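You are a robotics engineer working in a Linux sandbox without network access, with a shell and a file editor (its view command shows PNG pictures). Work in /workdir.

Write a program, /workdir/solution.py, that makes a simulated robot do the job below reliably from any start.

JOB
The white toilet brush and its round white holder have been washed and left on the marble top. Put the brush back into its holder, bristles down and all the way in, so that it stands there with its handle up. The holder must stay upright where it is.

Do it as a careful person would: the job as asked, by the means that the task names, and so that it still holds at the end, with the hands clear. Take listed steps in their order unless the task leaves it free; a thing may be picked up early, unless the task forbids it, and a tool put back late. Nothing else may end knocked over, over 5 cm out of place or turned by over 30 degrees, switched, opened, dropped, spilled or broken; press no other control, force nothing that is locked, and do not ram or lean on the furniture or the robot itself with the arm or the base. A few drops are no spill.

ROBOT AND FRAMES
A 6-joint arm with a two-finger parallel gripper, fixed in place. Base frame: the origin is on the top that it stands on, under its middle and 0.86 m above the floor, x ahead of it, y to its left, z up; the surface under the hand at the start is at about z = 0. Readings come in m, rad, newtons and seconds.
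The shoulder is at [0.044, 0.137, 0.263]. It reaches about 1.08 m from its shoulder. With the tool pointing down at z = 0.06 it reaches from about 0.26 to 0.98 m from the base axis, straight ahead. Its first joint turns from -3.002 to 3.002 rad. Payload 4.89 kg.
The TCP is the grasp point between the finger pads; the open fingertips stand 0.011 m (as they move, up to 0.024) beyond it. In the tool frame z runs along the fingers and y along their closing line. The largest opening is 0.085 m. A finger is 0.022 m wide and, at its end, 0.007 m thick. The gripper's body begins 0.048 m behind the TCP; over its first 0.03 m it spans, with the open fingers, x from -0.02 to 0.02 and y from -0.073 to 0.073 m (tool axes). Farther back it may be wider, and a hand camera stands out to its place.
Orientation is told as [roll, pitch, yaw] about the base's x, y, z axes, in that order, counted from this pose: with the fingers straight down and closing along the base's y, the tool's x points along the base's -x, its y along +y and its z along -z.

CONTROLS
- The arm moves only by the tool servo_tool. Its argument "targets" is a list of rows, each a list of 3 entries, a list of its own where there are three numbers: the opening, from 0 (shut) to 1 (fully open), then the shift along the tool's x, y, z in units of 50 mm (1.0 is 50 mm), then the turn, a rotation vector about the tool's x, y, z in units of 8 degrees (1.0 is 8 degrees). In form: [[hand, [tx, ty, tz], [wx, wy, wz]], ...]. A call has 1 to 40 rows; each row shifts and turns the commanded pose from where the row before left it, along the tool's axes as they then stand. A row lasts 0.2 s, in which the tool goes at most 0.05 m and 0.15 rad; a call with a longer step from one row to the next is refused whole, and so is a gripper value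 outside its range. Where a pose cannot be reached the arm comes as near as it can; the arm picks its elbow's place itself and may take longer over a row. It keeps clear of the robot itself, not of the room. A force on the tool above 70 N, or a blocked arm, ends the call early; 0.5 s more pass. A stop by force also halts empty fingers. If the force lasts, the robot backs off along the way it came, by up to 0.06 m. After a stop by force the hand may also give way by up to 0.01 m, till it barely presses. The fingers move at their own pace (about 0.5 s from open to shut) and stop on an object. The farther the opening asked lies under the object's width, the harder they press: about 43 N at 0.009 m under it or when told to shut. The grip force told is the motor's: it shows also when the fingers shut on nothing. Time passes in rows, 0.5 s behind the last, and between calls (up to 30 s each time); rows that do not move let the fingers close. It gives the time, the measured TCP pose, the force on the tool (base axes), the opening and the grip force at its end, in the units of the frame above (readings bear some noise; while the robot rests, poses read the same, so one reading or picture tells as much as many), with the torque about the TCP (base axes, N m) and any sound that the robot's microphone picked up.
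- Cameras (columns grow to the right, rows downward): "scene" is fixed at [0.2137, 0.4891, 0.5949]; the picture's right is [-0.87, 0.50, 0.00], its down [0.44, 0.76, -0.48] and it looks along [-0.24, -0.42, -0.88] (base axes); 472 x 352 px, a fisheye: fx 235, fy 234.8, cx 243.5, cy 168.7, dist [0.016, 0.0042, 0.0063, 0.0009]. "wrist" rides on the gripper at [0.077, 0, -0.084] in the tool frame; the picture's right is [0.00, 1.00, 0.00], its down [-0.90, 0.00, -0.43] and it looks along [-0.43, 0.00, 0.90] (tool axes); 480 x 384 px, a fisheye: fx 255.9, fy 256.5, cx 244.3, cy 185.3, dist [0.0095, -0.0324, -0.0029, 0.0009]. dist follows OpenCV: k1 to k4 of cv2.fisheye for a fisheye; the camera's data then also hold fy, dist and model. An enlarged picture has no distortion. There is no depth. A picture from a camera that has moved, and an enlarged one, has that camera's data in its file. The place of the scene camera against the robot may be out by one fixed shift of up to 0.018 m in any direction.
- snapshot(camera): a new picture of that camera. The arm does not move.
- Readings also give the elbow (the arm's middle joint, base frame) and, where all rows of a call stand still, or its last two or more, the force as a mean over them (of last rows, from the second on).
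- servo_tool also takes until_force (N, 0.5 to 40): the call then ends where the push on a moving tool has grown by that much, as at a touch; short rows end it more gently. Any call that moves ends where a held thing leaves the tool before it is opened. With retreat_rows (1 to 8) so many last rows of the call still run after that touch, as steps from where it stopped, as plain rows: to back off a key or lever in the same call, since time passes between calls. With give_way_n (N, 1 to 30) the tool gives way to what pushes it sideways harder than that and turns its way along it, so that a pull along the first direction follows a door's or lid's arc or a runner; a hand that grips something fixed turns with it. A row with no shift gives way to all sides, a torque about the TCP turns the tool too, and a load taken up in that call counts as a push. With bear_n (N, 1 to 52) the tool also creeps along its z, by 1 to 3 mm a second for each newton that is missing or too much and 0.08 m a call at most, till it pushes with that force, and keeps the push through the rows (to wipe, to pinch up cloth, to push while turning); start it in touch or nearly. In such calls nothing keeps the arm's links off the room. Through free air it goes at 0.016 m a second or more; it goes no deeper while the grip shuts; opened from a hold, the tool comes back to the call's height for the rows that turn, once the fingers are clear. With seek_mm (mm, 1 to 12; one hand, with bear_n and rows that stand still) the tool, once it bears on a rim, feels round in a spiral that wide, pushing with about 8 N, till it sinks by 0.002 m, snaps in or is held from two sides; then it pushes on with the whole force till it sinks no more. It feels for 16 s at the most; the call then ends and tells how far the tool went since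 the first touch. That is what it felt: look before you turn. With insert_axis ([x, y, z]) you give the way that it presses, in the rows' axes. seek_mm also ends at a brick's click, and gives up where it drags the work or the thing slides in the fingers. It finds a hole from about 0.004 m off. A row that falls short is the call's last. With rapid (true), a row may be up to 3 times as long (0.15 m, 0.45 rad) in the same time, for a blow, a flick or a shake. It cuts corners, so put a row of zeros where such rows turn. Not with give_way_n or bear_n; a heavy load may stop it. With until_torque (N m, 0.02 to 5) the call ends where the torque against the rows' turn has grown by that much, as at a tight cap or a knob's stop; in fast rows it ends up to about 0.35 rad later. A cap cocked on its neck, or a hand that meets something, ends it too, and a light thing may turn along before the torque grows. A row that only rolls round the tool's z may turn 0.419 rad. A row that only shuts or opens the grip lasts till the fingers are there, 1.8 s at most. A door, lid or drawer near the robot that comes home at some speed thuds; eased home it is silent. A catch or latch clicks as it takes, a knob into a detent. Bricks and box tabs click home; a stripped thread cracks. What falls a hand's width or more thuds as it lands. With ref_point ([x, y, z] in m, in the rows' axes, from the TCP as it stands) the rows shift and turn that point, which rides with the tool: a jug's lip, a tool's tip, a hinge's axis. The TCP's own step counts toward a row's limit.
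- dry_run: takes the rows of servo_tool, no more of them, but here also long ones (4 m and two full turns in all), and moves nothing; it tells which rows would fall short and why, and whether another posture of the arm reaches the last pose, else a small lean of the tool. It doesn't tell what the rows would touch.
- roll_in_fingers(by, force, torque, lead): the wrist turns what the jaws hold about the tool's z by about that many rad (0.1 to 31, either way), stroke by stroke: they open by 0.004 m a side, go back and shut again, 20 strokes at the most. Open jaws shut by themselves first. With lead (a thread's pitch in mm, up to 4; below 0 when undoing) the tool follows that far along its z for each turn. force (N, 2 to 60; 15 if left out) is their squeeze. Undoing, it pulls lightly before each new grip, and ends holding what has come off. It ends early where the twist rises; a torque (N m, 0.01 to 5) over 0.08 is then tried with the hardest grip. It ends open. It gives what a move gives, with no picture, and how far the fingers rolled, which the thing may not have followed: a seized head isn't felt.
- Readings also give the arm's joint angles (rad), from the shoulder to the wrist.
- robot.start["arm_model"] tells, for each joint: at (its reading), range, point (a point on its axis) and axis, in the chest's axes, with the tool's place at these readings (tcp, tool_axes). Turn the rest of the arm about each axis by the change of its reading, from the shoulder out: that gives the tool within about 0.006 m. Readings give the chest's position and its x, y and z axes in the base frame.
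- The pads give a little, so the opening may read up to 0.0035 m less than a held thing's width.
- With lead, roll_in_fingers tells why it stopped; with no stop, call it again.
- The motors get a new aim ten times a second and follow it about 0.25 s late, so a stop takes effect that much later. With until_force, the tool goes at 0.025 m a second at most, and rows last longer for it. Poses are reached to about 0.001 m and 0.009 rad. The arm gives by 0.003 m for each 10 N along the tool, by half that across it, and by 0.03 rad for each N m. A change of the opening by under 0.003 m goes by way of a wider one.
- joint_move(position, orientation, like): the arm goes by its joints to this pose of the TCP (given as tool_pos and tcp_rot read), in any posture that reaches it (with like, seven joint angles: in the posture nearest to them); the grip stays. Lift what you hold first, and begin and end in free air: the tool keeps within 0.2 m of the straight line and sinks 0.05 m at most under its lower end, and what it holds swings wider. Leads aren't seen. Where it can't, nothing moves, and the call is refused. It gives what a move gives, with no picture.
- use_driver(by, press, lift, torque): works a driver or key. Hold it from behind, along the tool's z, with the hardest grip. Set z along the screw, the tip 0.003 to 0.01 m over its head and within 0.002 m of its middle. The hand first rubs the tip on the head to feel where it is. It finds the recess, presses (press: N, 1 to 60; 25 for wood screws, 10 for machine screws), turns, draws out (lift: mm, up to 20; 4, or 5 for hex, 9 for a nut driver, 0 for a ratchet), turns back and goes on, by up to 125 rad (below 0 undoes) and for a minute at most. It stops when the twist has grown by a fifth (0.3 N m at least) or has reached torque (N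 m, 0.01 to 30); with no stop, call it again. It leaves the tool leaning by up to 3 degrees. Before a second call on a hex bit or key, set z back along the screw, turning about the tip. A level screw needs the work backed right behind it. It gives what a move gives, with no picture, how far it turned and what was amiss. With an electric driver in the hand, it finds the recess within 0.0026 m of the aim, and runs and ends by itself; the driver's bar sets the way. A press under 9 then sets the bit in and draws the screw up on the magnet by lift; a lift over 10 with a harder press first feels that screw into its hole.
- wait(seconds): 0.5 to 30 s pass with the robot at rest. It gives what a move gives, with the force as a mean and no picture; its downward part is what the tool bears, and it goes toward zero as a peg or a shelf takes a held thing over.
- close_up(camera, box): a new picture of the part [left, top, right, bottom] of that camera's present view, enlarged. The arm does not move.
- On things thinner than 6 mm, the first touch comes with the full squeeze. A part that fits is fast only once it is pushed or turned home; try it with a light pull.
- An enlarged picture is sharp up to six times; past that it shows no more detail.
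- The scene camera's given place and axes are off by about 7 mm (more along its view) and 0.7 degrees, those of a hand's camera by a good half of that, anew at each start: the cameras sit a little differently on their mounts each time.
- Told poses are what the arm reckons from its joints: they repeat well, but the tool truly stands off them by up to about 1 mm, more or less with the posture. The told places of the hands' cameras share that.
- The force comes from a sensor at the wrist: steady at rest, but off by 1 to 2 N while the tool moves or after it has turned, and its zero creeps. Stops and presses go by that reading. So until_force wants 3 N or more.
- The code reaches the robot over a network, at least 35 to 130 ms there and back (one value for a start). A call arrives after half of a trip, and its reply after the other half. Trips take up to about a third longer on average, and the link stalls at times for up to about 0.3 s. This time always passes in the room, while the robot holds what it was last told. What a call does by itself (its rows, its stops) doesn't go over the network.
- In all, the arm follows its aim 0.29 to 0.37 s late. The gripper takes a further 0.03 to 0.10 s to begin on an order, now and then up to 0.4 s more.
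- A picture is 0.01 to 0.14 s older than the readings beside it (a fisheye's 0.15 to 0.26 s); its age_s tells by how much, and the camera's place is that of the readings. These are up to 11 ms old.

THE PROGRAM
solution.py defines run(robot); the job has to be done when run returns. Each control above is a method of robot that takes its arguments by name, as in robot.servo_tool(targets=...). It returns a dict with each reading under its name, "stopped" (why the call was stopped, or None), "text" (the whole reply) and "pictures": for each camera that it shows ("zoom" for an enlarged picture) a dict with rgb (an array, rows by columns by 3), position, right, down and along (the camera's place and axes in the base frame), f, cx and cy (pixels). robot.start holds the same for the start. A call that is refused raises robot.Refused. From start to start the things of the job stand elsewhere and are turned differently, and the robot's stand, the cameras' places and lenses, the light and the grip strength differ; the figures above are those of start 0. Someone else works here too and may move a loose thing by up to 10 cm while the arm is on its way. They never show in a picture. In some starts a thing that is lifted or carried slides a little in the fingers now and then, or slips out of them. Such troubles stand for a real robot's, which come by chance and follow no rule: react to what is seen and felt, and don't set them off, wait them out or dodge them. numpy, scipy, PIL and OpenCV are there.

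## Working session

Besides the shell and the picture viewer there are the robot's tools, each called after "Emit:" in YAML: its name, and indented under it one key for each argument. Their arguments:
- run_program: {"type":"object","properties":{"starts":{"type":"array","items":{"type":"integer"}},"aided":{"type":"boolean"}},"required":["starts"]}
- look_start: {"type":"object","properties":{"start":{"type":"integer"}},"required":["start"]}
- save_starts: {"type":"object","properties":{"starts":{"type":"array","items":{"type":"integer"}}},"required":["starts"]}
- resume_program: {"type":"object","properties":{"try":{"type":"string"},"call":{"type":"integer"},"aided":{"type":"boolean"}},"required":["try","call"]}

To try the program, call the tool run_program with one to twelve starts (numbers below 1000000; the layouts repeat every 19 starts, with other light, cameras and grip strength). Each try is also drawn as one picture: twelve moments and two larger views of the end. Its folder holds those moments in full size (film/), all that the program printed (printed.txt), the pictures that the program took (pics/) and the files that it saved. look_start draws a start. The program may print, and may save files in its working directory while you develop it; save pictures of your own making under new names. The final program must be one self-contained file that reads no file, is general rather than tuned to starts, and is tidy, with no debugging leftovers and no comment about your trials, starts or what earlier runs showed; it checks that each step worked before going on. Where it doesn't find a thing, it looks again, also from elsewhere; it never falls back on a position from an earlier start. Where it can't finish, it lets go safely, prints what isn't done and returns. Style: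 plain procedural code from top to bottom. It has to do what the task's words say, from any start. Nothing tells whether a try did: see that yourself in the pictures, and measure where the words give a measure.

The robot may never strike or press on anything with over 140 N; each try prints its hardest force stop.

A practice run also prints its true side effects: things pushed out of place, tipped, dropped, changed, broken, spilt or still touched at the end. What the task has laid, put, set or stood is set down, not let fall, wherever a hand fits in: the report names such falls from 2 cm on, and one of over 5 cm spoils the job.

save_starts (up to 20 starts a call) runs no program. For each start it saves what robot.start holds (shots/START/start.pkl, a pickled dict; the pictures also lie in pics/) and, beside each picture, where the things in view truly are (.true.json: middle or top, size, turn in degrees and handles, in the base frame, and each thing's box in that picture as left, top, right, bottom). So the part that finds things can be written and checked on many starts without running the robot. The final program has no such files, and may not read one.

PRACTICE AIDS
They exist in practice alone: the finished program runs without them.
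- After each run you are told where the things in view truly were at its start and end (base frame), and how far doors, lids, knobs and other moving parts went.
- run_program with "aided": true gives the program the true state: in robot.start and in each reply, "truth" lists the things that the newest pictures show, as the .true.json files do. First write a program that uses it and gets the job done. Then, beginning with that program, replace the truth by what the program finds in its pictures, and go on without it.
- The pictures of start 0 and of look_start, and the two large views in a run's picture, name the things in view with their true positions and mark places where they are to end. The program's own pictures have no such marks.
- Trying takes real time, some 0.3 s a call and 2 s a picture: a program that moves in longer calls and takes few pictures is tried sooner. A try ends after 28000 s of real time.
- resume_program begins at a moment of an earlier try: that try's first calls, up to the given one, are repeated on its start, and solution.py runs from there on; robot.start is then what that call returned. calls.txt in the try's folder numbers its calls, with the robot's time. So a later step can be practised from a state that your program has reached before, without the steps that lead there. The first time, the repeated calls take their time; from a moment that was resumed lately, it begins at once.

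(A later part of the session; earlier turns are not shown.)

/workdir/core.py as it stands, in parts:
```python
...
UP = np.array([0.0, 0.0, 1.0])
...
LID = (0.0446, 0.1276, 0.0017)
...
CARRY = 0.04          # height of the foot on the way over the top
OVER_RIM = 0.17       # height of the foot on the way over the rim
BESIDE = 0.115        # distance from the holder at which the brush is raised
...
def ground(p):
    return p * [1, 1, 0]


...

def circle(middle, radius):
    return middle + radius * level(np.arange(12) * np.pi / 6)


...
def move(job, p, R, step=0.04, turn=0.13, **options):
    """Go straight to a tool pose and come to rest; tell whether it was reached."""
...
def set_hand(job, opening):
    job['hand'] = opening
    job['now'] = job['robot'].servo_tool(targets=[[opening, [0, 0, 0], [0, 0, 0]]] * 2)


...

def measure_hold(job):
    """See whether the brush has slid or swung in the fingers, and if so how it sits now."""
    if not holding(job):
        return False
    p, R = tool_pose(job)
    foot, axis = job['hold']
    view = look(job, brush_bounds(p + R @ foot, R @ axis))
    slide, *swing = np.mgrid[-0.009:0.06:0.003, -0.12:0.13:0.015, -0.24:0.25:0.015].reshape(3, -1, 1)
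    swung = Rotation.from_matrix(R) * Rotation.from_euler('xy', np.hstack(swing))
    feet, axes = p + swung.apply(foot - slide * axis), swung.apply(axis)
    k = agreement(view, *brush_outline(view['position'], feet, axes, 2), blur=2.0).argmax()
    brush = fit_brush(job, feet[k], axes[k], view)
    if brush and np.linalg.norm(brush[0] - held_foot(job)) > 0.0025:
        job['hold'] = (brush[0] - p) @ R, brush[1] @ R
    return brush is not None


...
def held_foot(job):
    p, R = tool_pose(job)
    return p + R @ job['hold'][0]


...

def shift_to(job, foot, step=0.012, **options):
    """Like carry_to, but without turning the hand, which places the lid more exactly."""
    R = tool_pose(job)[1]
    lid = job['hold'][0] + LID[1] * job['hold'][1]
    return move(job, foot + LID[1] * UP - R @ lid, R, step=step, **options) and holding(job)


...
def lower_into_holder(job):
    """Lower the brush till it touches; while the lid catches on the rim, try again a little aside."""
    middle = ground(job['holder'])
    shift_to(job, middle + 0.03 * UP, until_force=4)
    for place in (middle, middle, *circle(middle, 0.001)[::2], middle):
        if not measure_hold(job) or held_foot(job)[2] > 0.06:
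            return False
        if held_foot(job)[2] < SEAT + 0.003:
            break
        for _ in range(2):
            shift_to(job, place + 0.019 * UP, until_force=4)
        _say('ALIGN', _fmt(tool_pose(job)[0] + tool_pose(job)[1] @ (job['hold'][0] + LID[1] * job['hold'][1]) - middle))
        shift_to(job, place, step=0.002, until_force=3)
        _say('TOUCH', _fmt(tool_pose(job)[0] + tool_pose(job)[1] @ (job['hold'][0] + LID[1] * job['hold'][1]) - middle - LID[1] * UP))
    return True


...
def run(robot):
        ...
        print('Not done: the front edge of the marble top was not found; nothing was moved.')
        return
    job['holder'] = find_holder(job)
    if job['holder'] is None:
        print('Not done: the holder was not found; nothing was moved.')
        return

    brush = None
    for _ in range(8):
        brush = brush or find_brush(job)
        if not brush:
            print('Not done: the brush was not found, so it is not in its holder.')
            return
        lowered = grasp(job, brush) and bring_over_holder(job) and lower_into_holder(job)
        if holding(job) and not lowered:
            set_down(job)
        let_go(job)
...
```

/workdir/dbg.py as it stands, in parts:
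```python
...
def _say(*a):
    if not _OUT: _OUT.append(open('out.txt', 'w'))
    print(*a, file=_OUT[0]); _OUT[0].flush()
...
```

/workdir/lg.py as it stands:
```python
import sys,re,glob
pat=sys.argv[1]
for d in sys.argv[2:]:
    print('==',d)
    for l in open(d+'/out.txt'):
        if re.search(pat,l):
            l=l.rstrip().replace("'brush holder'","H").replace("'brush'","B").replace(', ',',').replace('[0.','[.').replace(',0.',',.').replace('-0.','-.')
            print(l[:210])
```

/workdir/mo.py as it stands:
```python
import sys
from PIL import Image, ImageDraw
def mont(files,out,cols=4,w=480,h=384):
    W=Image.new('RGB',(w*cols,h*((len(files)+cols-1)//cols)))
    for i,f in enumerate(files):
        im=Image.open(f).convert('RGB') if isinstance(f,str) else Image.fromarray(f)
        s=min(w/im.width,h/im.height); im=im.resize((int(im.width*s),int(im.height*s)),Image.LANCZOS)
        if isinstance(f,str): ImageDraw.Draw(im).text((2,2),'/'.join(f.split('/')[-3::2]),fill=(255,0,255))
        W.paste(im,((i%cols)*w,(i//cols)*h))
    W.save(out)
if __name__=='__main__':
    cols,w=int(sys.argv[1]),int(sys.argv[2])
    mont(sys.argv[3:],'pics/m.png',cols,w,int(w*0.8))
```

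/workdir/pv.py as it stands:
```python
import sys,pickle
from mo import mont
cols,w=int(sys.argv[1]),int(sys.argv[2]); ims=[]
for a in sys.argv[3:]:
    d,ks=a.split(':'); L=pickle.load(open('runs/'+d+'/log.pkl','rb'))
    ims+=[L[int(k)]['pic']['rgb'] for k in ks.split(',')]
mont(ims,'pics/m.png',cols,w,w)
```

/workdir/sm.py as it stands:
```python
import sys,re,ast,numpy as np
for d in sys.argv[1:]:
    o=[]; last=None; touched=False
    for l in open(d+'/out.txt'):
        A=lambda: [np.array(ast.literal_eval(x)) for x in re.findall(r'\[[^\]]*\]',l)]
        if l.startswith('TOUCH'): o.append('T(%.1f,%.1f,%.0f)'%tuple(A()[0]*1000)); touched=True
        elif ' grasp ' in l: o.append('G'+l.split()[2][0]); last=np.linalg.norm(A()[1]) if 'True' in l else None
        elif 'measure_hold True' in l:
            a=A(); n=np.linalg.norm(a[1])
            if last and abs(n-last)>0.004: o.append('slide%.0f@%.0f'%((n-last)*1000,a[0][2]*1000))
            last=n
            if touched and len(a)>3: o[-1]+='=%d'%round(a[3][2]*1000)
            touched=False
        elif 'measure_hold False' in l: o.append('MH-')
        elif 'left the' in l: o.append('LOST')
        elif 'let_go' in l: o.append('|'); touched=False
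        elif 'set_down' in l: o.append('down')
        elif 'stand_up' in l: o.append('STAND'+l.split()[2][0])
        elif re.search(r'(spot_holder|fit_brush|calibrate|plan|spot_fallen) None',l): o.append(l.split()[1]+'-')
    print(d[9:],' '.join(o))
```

Emit:
run_program:
  starts: [101,102,103,104,105,106,107,108,109,110,111,112]

```text
start 101: the program ran to its end; ended at 83 s after 82 calls; force stops 0; side effects: none; picture: runs/019_start101/film.png
truly, at the start (base frame, m): toilet brush middle [0.046, 0.771, 0.19], turned -108.0 degrees; bathroom spray trigger middle [0.487, 0.444, 0.225], turned to -0.0 degrees (shut 0.0, open 20.0); bud vase middle [0.38, 0.3, 0.075], turned -90.0 degrees; bathroom spray middle [0.5, 0.41, 0.135], turned -70.0 degrees; sponge middle [0.22, 0.28, 0.016]; toilet brush holder middle [0.055, 0.37, 0.068], turned 74.0 degrees; toothbrush middle [0.395, 0.49, 0.008], turned -87.0 degrees; glass spray middle [0.5, 0.56, 0.135], turned -55.0 degrees; plastic cup middle [0.24, 0.15, 0.05], turned -90.0 degrees; soap dispenser pump middle [0.4, 0.08, 0.158], slid to -0.0 (shut 0.0, open 0.013); mouthwash bottle middle [0.51, 0.19, 0.107], turned -90.0 degrees; soap dispenser middle [0.4, 0.07, 0.069], turned -90.0 degrees; squeegee middle [0.27, 0.7, 0.012], turned -90.0 degrees
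truly, at the end (base frame, m): toilet brush middle [0.055, 0.37, 0.198], turned 132.0 degrees; toilet brush holder middle [0.055, 0.37, 0.068], turned 74.0 degrees
truly, parts that move: bathroom spray trigger turns from 0 (shut) to 20 (open) degrees: -0 at the start, -0 to -0 on the way, -0 at the end; soap dispenser pump slides from 0 (shut) to 13 (open) mm: -0 at the start, -0 to -0 on the way, -0 at the end
Done: the brush stands in its holder.

start 102: the program ran to its end; ended at 120 s after 117 calls; force stops 0; side effects: none; picture: runs/019_start102/film.png
truly, at the start (base frame, m): toilet brush middle [0.522, 0.453, 0.19], turned 153.0 degrees; bathroom spray trigger middle [0.694, 0.005, 0.225], turned to -0.0 degrees (shut 0.0, open 20.0); lid middle [0.53, -0.191, 0.202], turned -135.0 degrees; body butter jar middle [0.629, -0.035, 0.625], turned -135.0 degrees; lid middle [0.629, -0.035, 0.648], turned -135.0 degrees; soap dispenser pump middle [0.375, -0.191, 0.158], slid to -0.0 (shut 0.0, open 0.013); bud vase middle [0.516, -0.021, 0.075], turned -135.0 degrees; bathroom spray middle [0.679, -0.028, 0.135], turned -115.0 degrees; glass spray trigger middle [0.791, 0.114, 0.225], turned to -0.0 degrees (shut 0.0, open 20.0); mouthwash bottle middle [0.53, -0.191, 0.107], turned -135.0 degrees; plastic cup middle [0.311, -0.028, 0.05], turned -135.0 degrees; sponge middle [0.389, 0.078, 0.016]; body lotion pump bottle middle [0.735, 0.043, 0.689], turned -135.0 degrees; soap dispenser middle [0.368, -0.198, 0.069], turned -135.0 degrees; glass spray middle [0.785, 0.078, 0.135], turned -100.0 degrees; toothbrush middle [0.661, 0.103, 0.008], turned -132.0 degrees
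truly, at the end (base frame, m): toilet brush middle [0.362, 0.388, 0.198], turned 163.0 degrees; toilet brush holder middle [0.361, 0.388, 0.068], turned -25.0 degrees
truly, parts that move: bathroom spray trigger turns from 0 (shut) to 20 (open) degrees: -0 at the start, -0 to -0 on the way, -0 at the end; soap dispenser pump slides from 0 (shut) to 13 (open) mm: -0 at the start, -0 to -0 on the way, -0 at the end; glass spray trigger turns from 0 (shut) to 20 (open) degrees: -0 at the start, -0 to -0 on the way, -0 at the end
Done: the brush stands in its holder.

start 103: the program ran to its end; ended at 96 s after 89 calls; force stops 0; side effects: none; picture: runs/019_start103/film.png
truly, at the start (base frame, m): toilet brush middle [0.07, 0.689, 0.19], turned 154.0 degrees; toilet brush top [0.134, 0.497, 0.006], turned 83.0 degrees; bathroom spray trigger middle [0.487, 0.494, 0.225], turned to -0.0 degrees (shut 0.0, open 20.0); lid middle [0.51, 0.24, 0.202], turned -90.0 degrees; bud vase middle [0.38, 0.35, 0.075], turned -90.0 degrees; soap dispenser pump middle [0.4, 0.13, 0.158], slid to -0.0 (shut 0.0, open 0.013); bathroom spray middle [0.5, 0.46, 0.135], turned -70.0 degrees; sponge middle [0.22, 0.33, 0.016]; plastic cup middle [0.24, 0.2, 0.05], turned -90.0 degrees; mouthwash bottle middle [0.51, 0.24, 0.107], turned -90.0 degrees; glass spray trigger middle [0.479, 0.64, 0.225], turned to -0.0 degrees (shut 0.0, open 20.0); toilet brush holder middle [0.134, 0.497, 0.068], turned 83.0 degrees; body butter jar middle [0.47, 0.42, 0.625], turned -90.0 degrees; soap dispenser middle [0.4, 0.12, 0.069], turned -90.0 degrees; toothbrush middle [0.395, 0.54, 0.008], turned -87.0 degrees; glass spray middle [0.5, 0.61, 0.135], turned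 -55.0 degrees
truly, at the end (base frame, m): toilet brush middle [0.134, 0.497, 0.198], turned 147.0 degrees; toilet brush holder middle [0.134, 0.497, 0.068], turned 83.0 degrees
truly, parts that move: bathroom spray trigger turns from 0 (shut) to 20 (open) degrees: -0 at the start, -0 to -0 on the way, -0 at the end; soap dispenser pump slides from 0 (shut) to 13 (open) mm: -0 at the start, -0 to -0 on the way, -0 at the end; glass spray trigger turns from 0 (shut) to 20 (open) degrees: -0 at the start, -0 to -0 on the way, -0 at the end
Done: the brush stands in its holder.

start 104: the program ran to its end; ended at 164 s after 148 calls; force stops 0; side effects: none; picture: runs/019_start104/film.png
truly, at the start (base frame, m): toilet brush middle [0.754, 0.022, 0.19], turned 105.0 degrees; toilet brush top [0.385, 0.026, 0.006], turned 67.0 degrees; toilet brush holder middle [0.385, 0.026, 0.068], turned 67.0 degrees; sponge middle [0.38, -0.17, 0.016]
truly, at the end (base frame, m): toilet brush middle [0.385, 0.026, 0.198], turned 105.0 degrees; toilet brush top [0.385, 0.026, 0.006], turned 66.0 degrees; toilet brush holder middle [0.385, 0.026, 0.068], turned 66.0 degrees
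Done: the brush stands in its holder.

start 105: the program ran to its end; ended at 162 s after 148 calls; force stops 0; side effects: none; picture: runs/019_start105/film.png
truly, at the start (base frame, m): toilet brush middle [0.502, 0.512, 0.19], turned -119.0 degrees; toilet brush top [0.349, 0.4, 0.006], turned 129.0 degrees; lid middle [0.495, -0.155, 0.202], turned -135.0 degrees; soap dispenser pump middle [0.339, -0.156, 0.158], slid to -0.0 (shut 0.0, open 0.013); plastic cup middle [0.276, 0.007, 0.05], turned -135.0 degrees; bud vase middle [0.481, 0.014, 0.075], turned -135.0 degrees; bathroom spray trigger middle [0.659, 0.04, 0.225], turned to -0.0 degrees (shut 0.0, open 20.0); mouthwash bottle middle [0.495, -0.155, 0.107], turned -135.0 degrees; sponge middle [0.354, 0.113, 0.016]; soap dispenser middle [0.332, -0.163, 0.069], turned -135.0 degrees; bathroom spray middle [0.643, 0.007, 0.135], turned -115.0 degrees; glass spray trigger middle [0.756, 0.149, 0.225], turned to -0.0 degrees (shut 0.0, open 20.0); tooth glass middle [0.385, -0.286, 0.046], turned -135.0 degrees; toothbrush middle [0.626, 0.138, 0.008], turned -132.0 degrees; glass spray middle [0.75, 0.113, 0.135], turned -100.0 degrees
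truly, at the end (base frame, m): toilet brush middle [0.349, 0.4, 0.198], turned -115.0 degrees; toilet brush holder middle [0.349, 0.4, 0.068], turned 129.0 degrees
truly, parts that move: soap dispenser pump slides from 0 (shut) to 13 (open) mm: -0 at the start, -0 to -0 on the way, -0 at the end; bathroom spray trigger turns from 0 (shut) to 20 (open) degrees: -0 at the start, -0 to -0 on the way, -0 at the end; glass spray trigger turns from 0 (shut) to 20 (open) degrees: -0 at the start, -0 to -0 on the way, -0 at the end
Done: the brush stands in its holder.

start 106: the program ran to its end; ended at 121 s after 107 calls; force stops 0; side effects: none; picture: runs/019_start106/film.png
truly, at the start (base frame, m): toilet brush middle [0.027, 0.731, 0.19], turned 23.0 degrees; toilet brush holder middle [0.053, 0.441, 0.068], turned 180.0 degrees
truly, at the end (base frame, m): toilet brush middle [0.053, 0.441, 0.198], turned 22.0 degrees; toilet brush holder middle [0.053, 0.441, 0.068], turned 179.0 degrees
Done: the brush stands in its holder.

start 107: the program ran to its end; ended at 236 s after 217 calls; force stops 0; side effects: none; picture: runs/019_start107/film.png
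truly, at the start (base frame, m): toilet brush middle [0.05, 0.839, 0.19], turned -160.0 degrees; toilet brush top [0.135, 0.458, 0.006], turned 15.0 degrees; toilet brush holder middle [0.135, 0.458, 0.068], turned 15.0 degrees; sponge middle [0.22, 0.33, 0.016]; plastic cup middle [0.24, 0.2, 0.05], turned -90.0 degrees; bud vase middle [0.38, 0.35, 0.075], turned -90.0 degrees; glass spray trigger middle [0.479, 0.64, 0.225], turned to -0.0 degrees (shut 0.0, open 20.0); toothbrush middle [0.395, 0.54, 0.008], turned -87.0 degrees; bathroom spray middle [0.5, 0.46, 0.135], turned -70.0 degrees
truly, at the end (base frame, m): toilet brush middle [0.135, 0.458, 0.198], turned 106.0 degrees; toilet brush holder middle [0.135, 0.458, 0.068], turned 15.0 degrees
truly, parts that move: glass spray trigger turns from 0 (shut) to 20 (open) degrees: -0 at the start, -0 to -0 on the way, -0 at the end; bathroom spray trigger turns from 0 (shut) to 20 (open) degrees: -0 at the start, -0 to -0 on the way, -0 at the end
Done: the brush stands in its holder.

start 108: the program ran to its end; ended at 107 s after 95 calls; force stops 0; side effects: none; picture: runs/019_start108/film.png
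truly, at the start (base frame, m): toilet brush middle [0.544, 0.48, 0.19], turned -175.0 degrees; toilet brush top [0.284, 0.339, 0.006], turned -100.0 degrees; bathroom spray trigger middle [0.659, -0.03, 0.225], turned to -0.0 degrees (shut 0.0, open 20.0); lid middle [0.495, -0.226, 0.202], turned -135.0 degrees; bud vase middle [0.481, -0.056, 0.075], turned -135.0 degrees; soap dispenser pump middle [0.339, -0.226, 0.158], slid to -0.0 (shut 0.0, open 0.013); bathroom spray middle [0.643, -0.064, 0.135], turned -115.0 degrees; sponge middle [0.354, 0.042, 0.016]; plastic cup middle [0.276, -0.064, 0.05], turned -135.0 degrees; glass spray trigger middle [0.756, 0.079, 0.225], turned to -0.0 degrees (shut 0.0, open 20.0); mouthwash bottle middle [0.495, -0.226, 0.107], turned -135.0 degrees; toothbrush middle [0.626, 0.067, 0.008], turned -132.0 degrees; glass spray middle [0.75, 0.043, 0.135], turned -100.0 degrees; soap dispenser middle [0.332, -0.233, 0.069], turned -135.0 degrees
truly, at the end (base frame, m): toilet brush middle [0.284, 0.339, 0.198], turned -164.0 degrees; toilet brush holder middle [0.284, 0.339, 0.068], turned -100.0 degrees
truly, parts that move: bathroom spray trigger turns from 0 (shut) to 20 (open) degrees: -0 at the start, -0 to -0 on the way, -0 at the end; soap dispenser pump slides from 0 (shut) to 13 (open) mm: -0 at the start, -0 to -0 on the way, -0 at the end; glass spray trigger turns from 0 (shut) to 20 (open) degrees: -0 at the start, -0 to -0 on the way, -0 at the end
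Done: the brush stands in its holder.

start 109: the program ran to its end; ended at 128 s after 117 calls; force stops 0; side effects: none; picture: runs/019_start109/film.png
truly, at the start (base frame, m): toilet brush middle [0.566, 0.558, 0.19], turned 81.0 degrees; toilet brush holder middle [0.33, 0.373, 0.068], turned 44.0 degrees
truly, at the end (base frame, m): toilet brush middle [0.33, 0.373, 0.198], turned 87.0 degrees; toilet brush holder middle [0.33, 0.373, 0.068], turned 44.0 degrees
Done: the brush stands in its holder.

start 110: the program ran to its end; ended at 131 s after 117 calls; force stops 0; side effects: none; picture: runs/019_start110/film.png
truly, at the start (base frame, m): toilet brush middle [0.036, 0.799, 0.19], turned -148.0 degrees; toilet brush top [-0.006, 0.461, 0.006], turned 46.0 degrees; bathroom spray trigger middle [0.488, 0.494, 0.225], turned to -0.0 degrees (shut 0.0, open 20.0); lid middle [0.51, 0.24, 0.202], turned -90.0 degrees; bud vase middle [0.38, 0.35, 0.075], turned -90.0 degrees; soap dispenser pump middle [0.4, 0.13, 0.158], slid to -0.0 (shut 0.0, open 0.013); sponge middle [0.22, 0.33, 0.016]; bathroom spray middle [0.5, 0.46, 0.135], turned -70.0 degrees; plastic cup middle [0.24, 0.2, 0.05], turned -90.0 degrees; mouthwash bottle middle [0.51, 0.24, 0.107], turned -90.0 degrees; glass spray trigger middle [0.479, 0.64, 0.225], turned to -0.0 degrees (shut 0.0, open 20.0); soap dispenser middle [0.4, 0.12, 0.069], turned -90.0 degrees; toothbrush middle [0.395, 0.54, 0.008], turned -87.0 degrees; glass spray middle [0.5, 0.61, 0.135], turned -55.0 degrees; toilet brush holder middle [-0.006, 0.461, 0.068], turned 46.0 degrees; tooth glass middle [0.525, 0.07, 0.046], turned -90.0 degrees
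truly, at the end (base frame, m): toilet brush middle [-0.006, 0.461, 0.198], turned -146.0 degrees; toilet brush holder middle [-0.006, 0.461, 0.068], turned 46.0 degrees
truly, parts that move: bathroom spray trigger turns from 0 (shut) to 20 (open) degrees: -0 at the start, -0 to -0 on the way, -0 at the end; soap dispenser pump slides from 0 (shut) to 13 (open) mm: -0 at the start, -0 to -0 on the way, -0 at the end; glass spray trigger turns from 0 (shut) to 20 (open) degrees: -0 at the start, -0 to -0 on the way, -0 at the end
Done: the brush stands in its holder.

start 111: the program ran to its end; ended at 81 s after 75 calls; force stops 0; side effects: none; picture: runs/019_start111/film.png
truly, at the start (base frame, m): toilet brush middle [0.022, 0.628, 0.19], turned -21.0 degrees; toilet brush holder middle [-0.009, 0.347, 0.068], turned -12.0 degrees
truly, at the end (base frame, m): toilet brush middle [-0.009, 0.347, 0.198], turned -17.0 degrees; toilet brush holder middle [-0.009, 0.347, 0.068], turned -12.0 degrees
Done: the brush stands in its holder.

start 112: the program ran to its end; ended at 101 s after 90 calls; force stops 0; side effects: none; picture: runs/019_start112/film.png
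truly, at the start (base frame, m): toilet brush middle [0.491, 0.416, 0.19], turned 120.0 degrees; toilet brush holder middle [0.292, 0.182, 0.068], turned -26.0 degrees; glass spray trigger middle [0.756, 0.079, 0.225], turned to -0.0 degrees (shut 0.0, open 20.0); squeegee middle [0.686, 0.304, 0.012], turned -135.0 degrees
truly, at the end (base frame, m): toilet brush middle [0.292, 0.182, 0.198], turned 114.0 degrees; toilet brush holder middle [0.292, 0.182, 0.068], turned -26.0 degrees
truly, parts that move: glass spray trigger turns from 0 (shut) to 20 (open) degrees: -0 at the start, -0 to -0 on the way, -0 at the end; bathroom spray trigger turns from 0 (shut) to 20 (open) degrees: -0 at the start, -0 to -0 on the way, -0 at the end
Done: the brush stands in its holder.
```

```bash
cd /workdir; python sm.py runs/019_*
```

```text
start101 GT T(0.4,-0.1,8) |
start102 GT T(0.8,0.2,13) T(0.6,0.4,13) T(1.0,-0.4,13) T(0.4,0.9,13) T(-0.7,0.7,13) T(-1.2,-0.3,13) T(-0.4,-0.8,13) T(0.4,-1.2,13) T(0.5,0.3,13) |
start103 GT T(-0.1,0.2,13) T(-0.4,-0.5,13) T(1.1,-0.4,13) T(0.7,0.9,7) |
start104 GT slide39@2 down | fit_brush- fit_brush- GT T(-0.1,0.3,13) T(0.5,-0.7,14) T(0.8,0.1,14) T(1.0,0.9,14) T(-0.0,0.4,14) T(-1.4,-0.2,13) T(-0.6,-1.2,14) T(0.7,-0.5,14) T(-0.1,-0.1,14) |
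start105 GT T(0.5,0.4,7) | GT T(0.1,-0.3,12) T(-0.1,-0.4,12) T(0.9,0.0,11) T(0.4,0.8,11) T(-0.3,0.0,12) T(-1.0,-0.5,12) T(-0.1,-1.0,12) T(1.0,-0.3,11) T(-0.0,-0.1,12) |
start106 GT T(-0.5,0.7,13) T(0.3,-0.0,13) T(1.3,0.2,14) T(0.8,1.4,14) T(-1.1,1.3,13) T(-1.0,0.2,14) T(0.1,-0.4,8) |
start107 GT slide41@1 down | GT slide28@10 down | GT slide8@32 slide40@0 down | GT slide26@15 down | GT T(-0.2,-0.5,14) T(-0.2,-0.2,14) T(1.5,0.2,13) T(0.6,1.1,14) T(-0.8,1.7,14) T(-0.5,0.3,14) T(-0.7,0.5,14) T(1.1,-0.7,14) T(-0.5,0.7,14) |
start108 GT T(-0.4,0.2,14) T(-0.3,0.3,14) T(1.3,0.2,14) T(0.9,1.6,14) T(-0.3,1.3,8) |
start109 GT T(0.2,-0.3,13) T(0.0,-0.3,13) T(0.8,-0.8,13) T(0.7,0.3,13) T(-0.6,0.8,13) T(-1.2,-0.2,13) T(-0.2,-0.8,11) T(0.9,-0.5,11) T(-0.2,0.0,11) |
start110 GT T(0.0,0.4,14) T(-0.5,0.9,17) T(1.2,0.6,17) T(0.6,0.9,14) T(0.2,1.3,17) T(-0.7,0.1,13) slide-4@17 T(-0.2,-1.4,18) T(0.7,-0.4,17) T(0.6,-0.3,14) |
start111 GT slide5@164 T(-0.1,0.1,8) |
start112 GT T(-0.3,0.3,13) T(0.4,-0.4,13) T(1.0,-0.2,13) T(0.9,0.7,8) |
```

```bash
cd /workdir && grep -m1 -A22 TOUCH runs/019_start105/out.txt | cut -c1-170; echo; grep -m1 -A16 let_go runs/019_start104/out.txt | cut -c1-150; echo; for d in runs/019_*; do tail -2 $d/out.txt | tr '\n' ' '; echo; done; python lg.py "measure_hold|grasp" runs/019_start110
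```

```text
TOUCH [0.0005, 0.0004, 0.0066]
      agr 0.72 pic 35
      fit [0.7425, 0.5088] pic 36
79.9 fit_brush ([0.3495, 0.4002, 0.0063] [-0.002, 0.0047, 1.0])
79.9 measure_hold True foot [0.3485, 0.4007, 0.0066] hold ([0.02, 0.0001, 0.3424] [-0.0638, 0.0019, -0.998]) 0.024
79.9 lower_into_holder True foot [0.3485, 0.4007, 0.0066] hold ([0.02, 0.0001, 0.3424] [-0.0638, 0.0019, -0.998]) 0.024
84.1 let_go None
86.0 step_back None
      agr 0.72 pic 37
      fit [0.5766, 0.4743] pic 38
86.0 fit_brush ([0.3469, 0.4048, 0.0105] [0.0142, -0.0248, 0.9996])
86.0 plan (-0.646 0.050 -0.652)
      agr 0.61 pic 39
      fit [0.6891, 0.5869] pic 40
88.5 fit_brush ([0.3502, 0.3994, 0.006] [-0.0088, 0.0087, 0.9999])
      fit [0.6527, 0.5029] pic 42
95.1 fit_brush ([0.3505, 0.3994, 0.0058] [-0.0108, 0.0105, 0.9999])
96.8 grasp True foot [0.3492, 0.4008, 0.0058] hold ([0.02, 0.0021, 0.342] [-0.065, -0.005, -0.9979]) 0.024
98.5 carry_to True foot [0.3477, 0.4013, 0.0293] hold ([0.02, 0.0021, 0.342] [-0.065, -0.005, -0.9979]) 0.024
      agr 0.76 pic 43
      fit [0.7278, 0.5198] pic 44
99.8 fit_brush ([0.3468, 0.3998, 0.0317] [0.0035, 0.002, 1.0])
99.8 measure_hold True foot [0.348, 0.4005, 0.0302] hold ([0.02, 0.0021, 0.342] [-0.065, -0.005, -0.9979]) 0.024

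61.3 let_go None
      agr 0.24 pic 27
      agr 0.28 pic 28
      fit [0.131, 0.0125] pic 29
63.9 fit_brush None
      agr 0.26 pic 30
      fit [0.1053, 0.0169] pic 31
63.9 fit_brush None
      agr 0.57 pic 32
      agr 0.60 pic 33
      fit [0.7606, 0.6929] pic 34
67.8 fit_brush ([0.5081, 0.0214, -0.0008] [-0.0031, 0.0092, 1.0])
67.8 plan (-1.552 0.050 -1.524)
      agr 0.75 pic 35
      fit [0.8384, 0.6204] pic 36
70.6 fit_brush ([0.5077, 0.0211, -0.0005] [0.0005, 0.011, 0.9999])
      fit [0.888, 0.5306] pic 38

      fit [0.7944, 0.4626] pic 36 82.4 fit_brush ([0.0564, 0.3688, 0.0065] [-0.0104, 0.0063, 0.9999]) 
      fit [0.8007, 0.4738] pic 50 119.5 fit_brush ([0.3634, 0.385, 0.0052] [-0.0062, 0.0123, 0.9999]) 
      fit [0.7466, 0.413] pic 42 96.2 fit_brush ([0.1363, 0.4952, 0.0058] [-0.0071, 0.0056, 1.0]) 
      fit [0.7942, 0.4122] pic 66 163.2 fit_brush ([0.3864, 0.022, 0.006] [0.0031, 0.0105, 0.9999]) 
      fit [0.7427, 0.4671] pic 62 161.9 fit_brush ([0.3501, 0.3969, 0.0057] [-0.0065, 0.0135, 0.9999]) 
      fit [0.7229, 0.4575] pic 48 120.8 fit_brush ([0.0503, 0.4413, 0.0073] [0.0118, -0.0003, 0.9999]) 
      fit [0.7581, 0.36] pic 94 235.3 fit_brush ([0.1375, 0.4562, 0.0064] [-0.0107, 0.0083, 0.9999]) 
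      fit [0.7556, 0.4851] pic 44 107.0 fit_brush ([0.2859, 0.3368, 0.0066] [-0.0095, 0.011, 0.9999]) 
      fit [0.7455, 0.4569] pic 50 128.2 fit_brush ([0.3268, 0.3749, 0.0095] [0.0177, -0.0187, 0.9997]) 
      fit [0.7735, 0.4603] pic 50 130.7 fit_brush ([-0.0015, 0.46, 0.0052] [-0.0137, 0.0085, 0.9999]) 
      fit [0.7474, 0.442] pic 36 81.0 fit_brush ([-0.005, 0.3463, 0.005] [-0.0068, 0.0045, 1.0]) 
      fit [0.6175, 0.4181] pic 42 100.2 fit_brush ([0.2912, 0.1784, 0.0051] [0.0039, 0.0045, 1.0]) 
== runs/019_start110
44.0 grasp True foot [.037,.7997,-.0009] hold ([.019,.0019,.3403] [-.061,-.005,-.9981]) 0.024
45.9 measure_hold True foot [.0373,.7992,.0389] hold ([.019,.0019,.3403] [-.061,-.005,-.9981]) 0.024
49.6 measure_hold True foot [.0244,.7088,.0396] hold ([.019,.0019,.3403] [-.061,-.005,-.9981]) 0.024
54.4 measure_hold True foot [.0085,.5765,.0401] hold ([.019,.0019,.3403] [-.061,-.005,-.9981]) 0.024
59.1 measure_hold True foot [.0091,.5775,.1699] hold ([.019,.0019,.3403] [-.061,-.005,-.9981]) 0.024
69.7 measure_hold True foot [-.006,.4622,.0311] hold ([.019,.0019,.3403] [-.061,-.005,-.9981]) 0.0235
76.2 measure_hold True foot [-.0073,.4603,.0114] hold ([.0214,.0002,.3432] [-.0675,.0041,-.9977]) 0.0235
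82.1 measure_hold True foot [-.0064,.4616,.0172] hold ([.0214,.0002,.3432] [-.0675,.0041,-.9977]) 0.0235
88.2 measure_hold True foot [-.0035,.4616,.0137] hold ([.0204,.0004,.3469] [-.064,.0034,-.9979]) 0.0235
94.4 measure_hold True foot [-.0068,.4614,.0171] hold ([.022,.0002,.3434] [-.0693,.0041,-.9976]) 0.0235
100.4 measure_hold True foot [-.0034,.4624,.0133] hold ([.0198,.0003,.3473] [-.0625,.0032,-.998]) 0.0235
106.8 measure_hold True foot [-.0094,.4607,.0172] hold ([.023,.0007,.343] [-.0723,.0028,-.9974]) 0.0235
112.8 measure_hold True foot [-.0068,.4591,.0175] hold ([.023,.0007,.343] [-.0723,.0028,-.9974]) 0.0235
118.8 measure_hold True foot [-.0033,.46,.0141] hold ([.0207,.0001,.3464] [-.0651,.0038,-.9979]) 0.0235
```

```bash
cd /workdir && cp core.py core_v1.py && python - <<'E'
s=open('core.py').read()
def between(a,b,new):
    global s
    i=s.index(a); j=s.index(b,i); s=s[:i]+new+s[j:]
s=s.replace("def measure_hold(job):","def measure_hold(job, least=0.0):")
s=s.replace("""    if brush and np.linalg.norm(brush[0] - held_foot(job)) > 0.0025:
""","""    if brush and np.linalg.norm(lid_of(brush) - p - R @ lid_of(job['hold'])) > least:
""")
s=s.replace("""def circle(middle""","""def lid_of(brush):
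    return brush[0] + LID[1] * brush[1]


def circle(middle""")
s=s.replace("""    lid = job['hold'][0] + LID[1] * job['hold'][1]
    return move(job, foot + LID[1] * UP - R @ lid,""","""    return move(job, foot + LID[1] * UP - R @ lid_of(job['hold']),""")
s=s.replace("for place in (middle, middle, *circle(middle, 0.001)[::2], middle):\n        if not measure_hold(job) or","for place in (middle, *circle(middle, 0.0009)[::2], middle):\n        if not measure_hold(job, 0.004) or")
s=s.replace("OVER_RIM = 0.17 ","OVER_RIM = 0.16 ").replace("def shift_to(job, foot, step=0.012","def shift_to(job, foot, step=0.02")
s=s.replace("for _ in range(8):","for _ in range(15):")
open('core.py','w').write(s)
E
cat > drop.py <<'E'

_shift = shift_to; _dropped = []
def shift_to(job, foot, **k):
    if _dropped: return _shift(job, foot, **k)
    _dropped.append(1)
    rng = np.random.default_rng(int(job['robot'].start['pictures']['wrist']['rgb'].sum()))
    u = rng.uniform(-0.6, 0.9)
    if u < 0: _shift(job, foot + 0.1 * u * UP)
    else:
        _shift(job, foot); _shift(job, foot + u * ground(job['holder'] - foot))
    _say('DROP', round(u, 2))
    set_hand(job, 0.33); set_hand(job, 0)
    return False
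E
cat core.py dbg.py drop.py > solution.py; sed -i "s/        elif 'left the' in l/        elif l.startswith('DROP'): o.append(l.strip())\n        elif 'left the' in l/; s/    print(d\[9:\],' '.join(o))/    import itertools; print(d[9:],' '.join(k+('x%d'%n if n>1 else '') for k,n in ((k,len(list(g))) for k,g in itertools.groupby(re.sub(r'T\\\\(.*,(\\\\d+)\\\\).*',r'T\\\\1',x) for x in o))))/" sm.py; python sm.py runs/019_start104
```

```text
start104 GT slide39@2 down | fit_brush-x2 GT T13 T14x4 T13 T14x3 |
```

Emit:
run_program:
  starts: [5,6,9,10,13,14,16,18,7,12]
  aided: true

```text
start 5: the program ran to its end; ended at 199 s after 199 calls; force stops 0; side effects: none; picture: runs/020_start5/film.png
truly, at the start (base frame, m): toilet brush middle [0.062, 0.783, 0.19], turned 112.0 degrees; toilet brush top [0.019, 0.537, 0.006], turned 150.0 degrees; toilet brush holder middle [0.019, 0.537, 0.068], turned 150.0 degrees
truly, at the end (base frame, m): toilet brush middle [0.019, 0.537, 0.198], turned 122.0 degrees; toilet brush holder middle [0.019, 0.537, 0.068], turned 150.0 degrees
Done: the brush stands in its holder.

start 6: the program ran to its end; ended at 117 s after 127 calls; force stops 0; side effects: none; picture: runs/020_start6/film.png
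truly, at the start (base frame, m): toilet brush middle [0.046, 0.771, 0.19], turned -108.0 degrees; toilet brush holder middle [0.055, 0.37, 0.068], turned 74.0 degrees
truly, at the end (base frame, m): toilet brush middle [0.055, 0.37, 0.198], turned 119.0 degrees; toilet brush holder middle [0.055, 0.37, 0.068], turned 74.0 degrees
truly, parts that move: bathroom spray trigger turns from 0 (shut) to 20 (open) degrees: -0 at the start, -0 to -0 on the way, -0 at the end; glass spray trigger turns from 0 (shut) to 20 (open) degrees: -0 at the start, -0 to -0 on the way, -0 at the end
Done: the brush stands in its holder.

start 9: the program ran to its end; ended at 123 s after 108 calls; force stops 0; side effects: none; picture: runs/020_start9/film.png
truly, at the start (base frame, m): toilet brush middle [0.754, 0.022, 0.19], turned 105.0 degrees; toilet brush top [0.385, 0.026, 0.006], turned 67.0 degrees; toilet brush holder middle [0.385, 0.026, 0.068], turned 67.0 degrees
truly, at the end (base frame, m): toilet brush middle [0.385, 0.026, 0.198], turned 110.0 degrees; toilet brush top [0.385, 0.026, 0.006], turned 66.0 degrees; toilet brush holder middle [0.385, 0.026, 0.068], turned 66.0 degrees
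Done: the brush stands in its holder.

start 10: the program ran to its end; ended at 113 s after 138 calls; force stops 0; side effects: none; picture: runs/020_start10/film.png
truly, at the start (base frame, m): toilet brush middle [0.502, 0.512, 0.19], turned -119.0 degrees; toilet brush top [0.349, 0.4, 0.006], turned 129.0 degrees; toilet brush holder middle [0.349, 0.4, 0.068], turned 129.0 degrees
truly, at the end (base frame, m): toilet brush middle [0.655, 0.63, 0.037], turned -29.0 degrees; toilet brush top [0.348, 0.4, 0.006], turned 129.0 degrees; toilet brush holder middle [0.348, 0.4, 0.068], turned 129.0 degrees
Not done: the brush was not found, so it is not in its holder.

start 13: the program ran to its end; ended at 151 s after 148 calls; force stops 0; side effects: none; picture: runs/020_start13/film.png
truly, at the start (base frame, m): toilet brush middle [0.544, 0.48, 0.19], turned -175.0 degrees; toilet brush top [0.284, 0.339, 0.006], turned -100.0 degrees; toilet brush holder middle [0.284, 0.339, 0.068], turned -100.0 degrees
truly, at the end (base frame, m): toilet brush middle [0.284, 0.339, 0.198], turned -160.0 degrees; toilet brush top [0.284, 0.339, 0.006], turned -100.0 degrees; toilet brush holder middle [0.284, 0.339, 0.068], turned -100.0 degrees
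Done: the brush stands in its holder.

start 14: the program ran to its end; ended at 123 s after 122 calls; force stops 0; side effects: none; picture: runs/020_start14/film.png
truly, at the start (base frame, m): toilet brush middle [0.566, 0.558, 0.19], turned 81.0 degrees; toilet brush top [0.33, 0.373, 0.006], turned 44.0 degrees; toilet brush holder middle [0.33, 0.373, 0.068], turned 44.0 degrees
truly, at the end (base frame, m): toilet brush middle [0.33, 0.373, 0.198], turned 94.0 degrees; toilet brush holder middle [0.33, 0.373, 0.068], turned 44.0 degrees
Done: the brush stands in its holder.

start 16: the program ran to its end; ended at 120 s after 123 calls; force stops 0; side effects: none; picture: runs/020_start16/film.png
truly, at the start (base frame, m): toilet brush middle [0.022, 0.628, 0.19], turned -21.0 degrees; toilet brush holder middle [-0.009, 0.347, 0.068], turned -12.0 degrees
truly, at the end (base frame, m): toilet brush middle [-0.009, 0.347, 0.198], turned -16.0 degrees; toilet brush holder middle [-0.009, 0.347, 0.068], turned -12.0 degrees
Done: the brush stands in its holder.

start 18: the program ran to its end; ended at 114 s after 145 calls; force stops 0; side effects: none; picture: runs/020_start18/film.png
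truly, at the start (base frame, m): toilet brush middle [0.64, 0.614, 0.19], turned -64.0 degrees; toilet brush holder middle [0.301, 0.374, 0.068], turned -160.0 degrees
truly, at the end (base frame, m): toilet brush middle [0.453, 0.151, 0.037], turned -175.0 degrees; toilet brush top [0.3, 0.374, 0.006], turned -160.0 degrees; toilet brush holder middle [0.3, 0.374, 0.068], turned -160.0 degrees
Not done: the brush was not found, so it is not in its holder.

start 7: the program ran to its end; ended at 106 s after 104 calls; force stops 0; side effects: none; picture: runs/020_start7/film.png
truly, at the start (base frame, m): toilet brush middle [0.523, 0.453, 0.19], turned 153.0 degrees; toilet brush top [0.361, 0.388, 0.006], turned -25.0 degrees; toilet brush holder middle [0.361, 0.388, 0.068], turned -25.0 degrees; squeegee middle [0.721, 0.339, 0.012], turned -135.0 degrees; sponge middle [0.389, 0.078, 0.016]
truly, at the end (base frame, m): toilet brush middle [0.361, 0.388, 0.198], turned 168.0 degrees; toilet brush holder middle [0.361, 0.388, 0.068], turned -25.0 degrees
Done: the brush stands in its holder.

start 12: the program ran to its end; ended at 233 s after 226 calls; force stops 0; side effects: none; picture: runs/020_start12/film.png
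truly, at the start (base frame, m): toilet brush middle [0.05, 0.839, 0.19], turned -160.0 degrees; toilet brush top [0.135, 0.458, 0.006], turned 15.0 degrees; toilet brush holder middle [0.135, 0.458, 0.068], turned 15.0 degrees; body butter jar middle [0.47, 0.42, 0.625], turned -90.0 degrees; sponge middle [0.22, 0.33, 0.016]
truly, at the end (base frame, m): toilet brush middle [0.135, 0.458, 0.198], turned 88.0 degrees; toilet brush top [0.135, 0.458, 0.006], turned 15.0 degrees; toilet brush holder middle [0.135, 0.458, 0.068], turned 15.0 degrees
truly, parts that move: glass spray trigger turns from 0 (shut) to 20 (open) degrees: -0 at the start, -0 to -0 on the way, -0 at the end; bathroom spray trigger turns from 0 (shut) to 20 (open) degrees: -0 at the start, -0 to -0 on the way, -0 at the end
Done: the brush stands in its holder.
```

```bash
cd /workdir; python sm.py runs/020_*; for d in runs/020_*; do echo $d $(grep -A14 DROP $d/out.txt | grep -m1 fit_brush | sed 's/.*{//'); done
```

```text
start10 GT DROP 0.2 | fit_brush-x22
start12 GT slide40@-2 down | GT slide5@34 LOST | GT slide40@-2 down | GT DROP 0.61 down | GT slide5@33 T17 T16x2 T17x5 |
start13 spot_holder-x2 GT DROP -0.21 | GT T14x8 |
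start14 GT DROP -0.52 | GT slide16@24 down | GT T8 |
start16 GT DROP -0.49 | fit_brush- GT T13 T12 T10 |
start18 GT DROP 0.05 | fit_brush-x23
start5 GT slide41@0 down | GT DROP -0.4 | GT slide40@0 down | GT T22x8 |
start6 GT slide4@35 slide-5@45 DROP 0.29 | fit_brush-x2 GT T8 |
start7 GT DROP -0.0 | GT T14 T8 |
start9 GT DROP 0.56 down | GT T9 |
runs/020_start10 'brush': ([0.655, 0.63, 0.037], 98), 'brush holder': ([0.349, 0.4, 0.068], 0)}
runs/020_start12 'brush': ([0.135, 0.61, 0.19], 0), 'brush holder': ([0.135, 0.458, 0.068], 0)}
runs/020_start13 'brush': ([0.384, 0.395, 0.19], 0), 'brush holder': ([0.284, 0.339, 0.068], 0)}
runs/020_start14 'brush': ([0.419, 0.443, 0.19], 0), 'brush holder': ([0.33, 0.373, 0.068], 0)}
runs/020_start16 'brush': ([0.005, 0.46, 0.19], 0), 'brush holder': ([-0.009, 0.347, 0.068], 0)}
runs/020_start18 'brush': ([0.453, 0.151, 0.037], 98), 'brush holder': ([0.301, 0.374, 0.068], 0)}
runs/020_start5 'brush': ([0.044, 0.654, 0.19], 0), 'brush holder': ([0.019, 0.537, 0.068], 0)}
runs/020_start6 'brush': ([0.063, 0.479, 0.19], 0), 'brush holder': ([0.055, 0.37, 0.068], 0)}
runs/020_start7 'brush': ([0.467, 0.431, 0.19], 0), 'brush holder': ([0.361, 0.388, 0.068], 0)}
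runs/020_start9 'brush': ([0.536, 0.028, 0.19], 0), 'brush holder': ([0.385, 0.026, 0.068], 0)}
```

```bash
cd /workdir && grep -m1 -B14 -A5 TOUCH runs/020_start5/out.txt | sed "s/'brush holder'/H/; s/, /,/g" | cut -c1-200; echo;  grep -m1 -B5 -A5 TOUCH runs/020_start12/out.txt | sed "s/'brush holder'/H/; s/, /,/g"| cut -c1-200; grep -B4 "spot_holder None" runs/020_start13/out.txt | cut -c1-80; python lg.py "grasp|measure_hold" runs/020_start6 | head -6;  for s in 10 18; do grep -A12 DROP runs/020_start$s/out.txt | grep agr; done
```

```text
      fit [0.9366] pic 61
118.7 spot_holder ([0.0191,0.5376,0.0003] .) {'brush': ([0.043,0.651,0.231],1),H: ([0.019,0.537,0.068],0)}
      agr 0.79 pic 62
      fit [0.791,0.5429] pic 63
122.2 fit_brush ([0.0439,0.6542,0.1575] [-0.0021,-0.0067,1.0]) {'brush': ([0.043,0.652,0.348],1),H: ([0.019,0.537,0.068],0)}
122.2 measure_hold True foot [0.0439,0.6542,0.1575] hold ([0.0176,0.0007,0.3427] [-0.0546,0.0034,-0.9985]) 0.0235 {'brush': ([0.043,0.652,0.348],1),H: ([0.019,0.537,0.068],0)}
      agr 0.73 pic 64
      fit [0.5671,0.2833] pic 65
131.8 fit_brush ([0.0139,0.5366,0.0326] [0.0139,-0.0027,0.9999]) {'brush': ([0.018,0.535,0.215],0),H: ([0.019,0.537,0.068],0)}
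131.8 measure_hold True foot [0.0139,0.5366,0.0326] hold ([0.0229,-0.0008,0.34] [-0.0707,0.0067,-0.9975]) 0.0235 {'brush': ([0.018,0.535,0.215],0),H: ([0.019,0.537,0.068],0)}
      STOP 134.1 stopped in row 3: the force on the tool changed by as much as was asked; the commanded pos [-0.7,0.3,0.2] 0.0235
      STOP 136.3 stopped in row 2: the force on the tool changed by as much as was asked; the commanded pos [-0.4,0.4,0.7] 0.0235
ALIGN [-0.0005,-0.0,0.1498]
      STOP 138.6 stopped in row 3: the force on the tool changed by as much as was asked; the commanded pos [-0.2,-0.4,1.1] 0.0235
TOUCH [-0.0005,-0.0001,0.0222]
      agr 0.79 pic 66
      fit [0.6338,0.2873] pic 67
139.6 fit_brush ([0.017,0.5378,0.0218] [0.0136,-0.0006,0.9999]) {'brush': ([0.021,0.537,0.204],0),H: ([0.019,0.537,0.068],0)}
139.6 measure_hold True foot [0.0169,0.5377,0.0222] hold ([0.0229,-0.0008,0.34] [-0.0707,0.0067,-0.9975]) 0.0235 {'brush': ([0.021,0.537,0.204],0),H: ([0.019,0.537,0.068],0)}
      STOP 141.6 stopped in row 2: the force on the tool changed by as much as was asked; the commanded pos [-0.5,-0.3,0.1] 0.0235

      fit [0.6343,0.3433] pic 80
180.0 fit_brush ([0.128,0.4579,0.0302] [0.0076,-0.0027,1.0]) {'brush': ([0.133,0.457,0.218],0),H: ([0.135,0.458,0.068],0)}
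180.0 measure_hold True foot [0.1308,0.4569,0.0304] hold ([0.0193,-0.0018,0.345] [-0.0597,0.0071,-0.9982]) 0.0237 {'brush': ([0.133,0.457,0.218],0),H: ([0.135,0.458,0.068],0)}
ALIGN [0.0003,0.0009,0.147]
      STOP 184.8 stopped in row 4: the force on the tool changed by as much as was asked; the commanded pos [0.6,0.2,1.0] 0.0237
TOUCH [0.0004,0.0009,0.0167]
      agr 0.75 pic 81
      fit [0.6642,0.3731] pic 82
185.9 fit_brush ([0.1291,0.4589,0.0162] [0.0086,-0.0024,1.0]) {'brush': ([0.134,0.458,0.204],0),H: ([0.135,0.458,0.068],0)}
185.9 measure_hold True foot [0.1322,0.458,0.0167] hold ([0.0193,-0.0018,0.345] [-0.0597,0.0071,-0.9982]) 0.0237 {'brush': ([0.134,0.458,0.204],0),H: ([0.135,0.458,0.068],0)}
ALIGN [0.0004,0.0002,0.1467]
8.3 find_top ([-0.0973, 0.1007, -0.0] [0.6947, -0.7193, 0.0] [0.7193, 0.6947, -0
      agr 0.79 pic 2
      fit [0.4072] pic 3
      fit [0.1808] pic 4
12.1 spot_holder None {'brush': ([0.544, 0.48, 0.19], 0), 'brush holder': ([0.28
      agr 0.37 pic 5
      fit [0.0997] pic 6
      fit [0.0579] pic 7
15.2 spot_holder None {'brush': ([0.544, 0.48, 0.19], 0), 'brush holder': ([0.28
== runs/020_start6
44.2 grasp True foot [.0464,.7711,-.0009] hold ([.0856,.0009,.3313] [-.2571,-.0039,-.9664]) 0.0239 {B: ([.046,.771,.19],0),H: ([.055,.37,.068],0)}
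46.1 measure_hold True foot [.0462,.7717,.0352] hold ([.0867,.001,.3352] [-.257,-.0041,-.9664]) 0.0239 {B: ([.046,.771,.23],0),H: ([.055,.37,.068],0)}
52.4 measure_hold True foot [.0496,.6195,.0447] hold ([.086,.0004,.3305] [-.2586,-.0009,-.966]) 0.0239 {B: ([.05,.62,.235],0),H: ([.055,.37,.068],0)}
57.0 measure_hold True foot [.0521,.4829,.0408] hold ([.0858,.0006,.3305] [-.2586,-.0005,-.966]) 0.0239 {B: ([.052,.483,.231],0),H: ([.055,.37,.068],0)}
86.8 grasp True foot [.0623,.4801,.0003] hold ([.0877,.0015,.3298] [-.2638,-.0068,-.9645]) 0.0236 {B: ([.063,.479,.19],0),H: ([.055,.37,.068],0)}
      agr 0.33 pic 29
      agr 0.25 pic 30
      agr 0.22 pic 32
      agr 0.37 pic 34
      agr 0.34 pic 35
      agr 0.28 pic 29
      agr 0.25 pic 30
      agr 0.21 pic 32
      agr 0.40 pic 34
      agr 0.36 pic 35
```

```bash
cd /workdir && python pv.py 4 450 020_start5:64,65,67 020_start13:3 020_start10:29,34 020_start18:29,34
```

```text
(no output)
```

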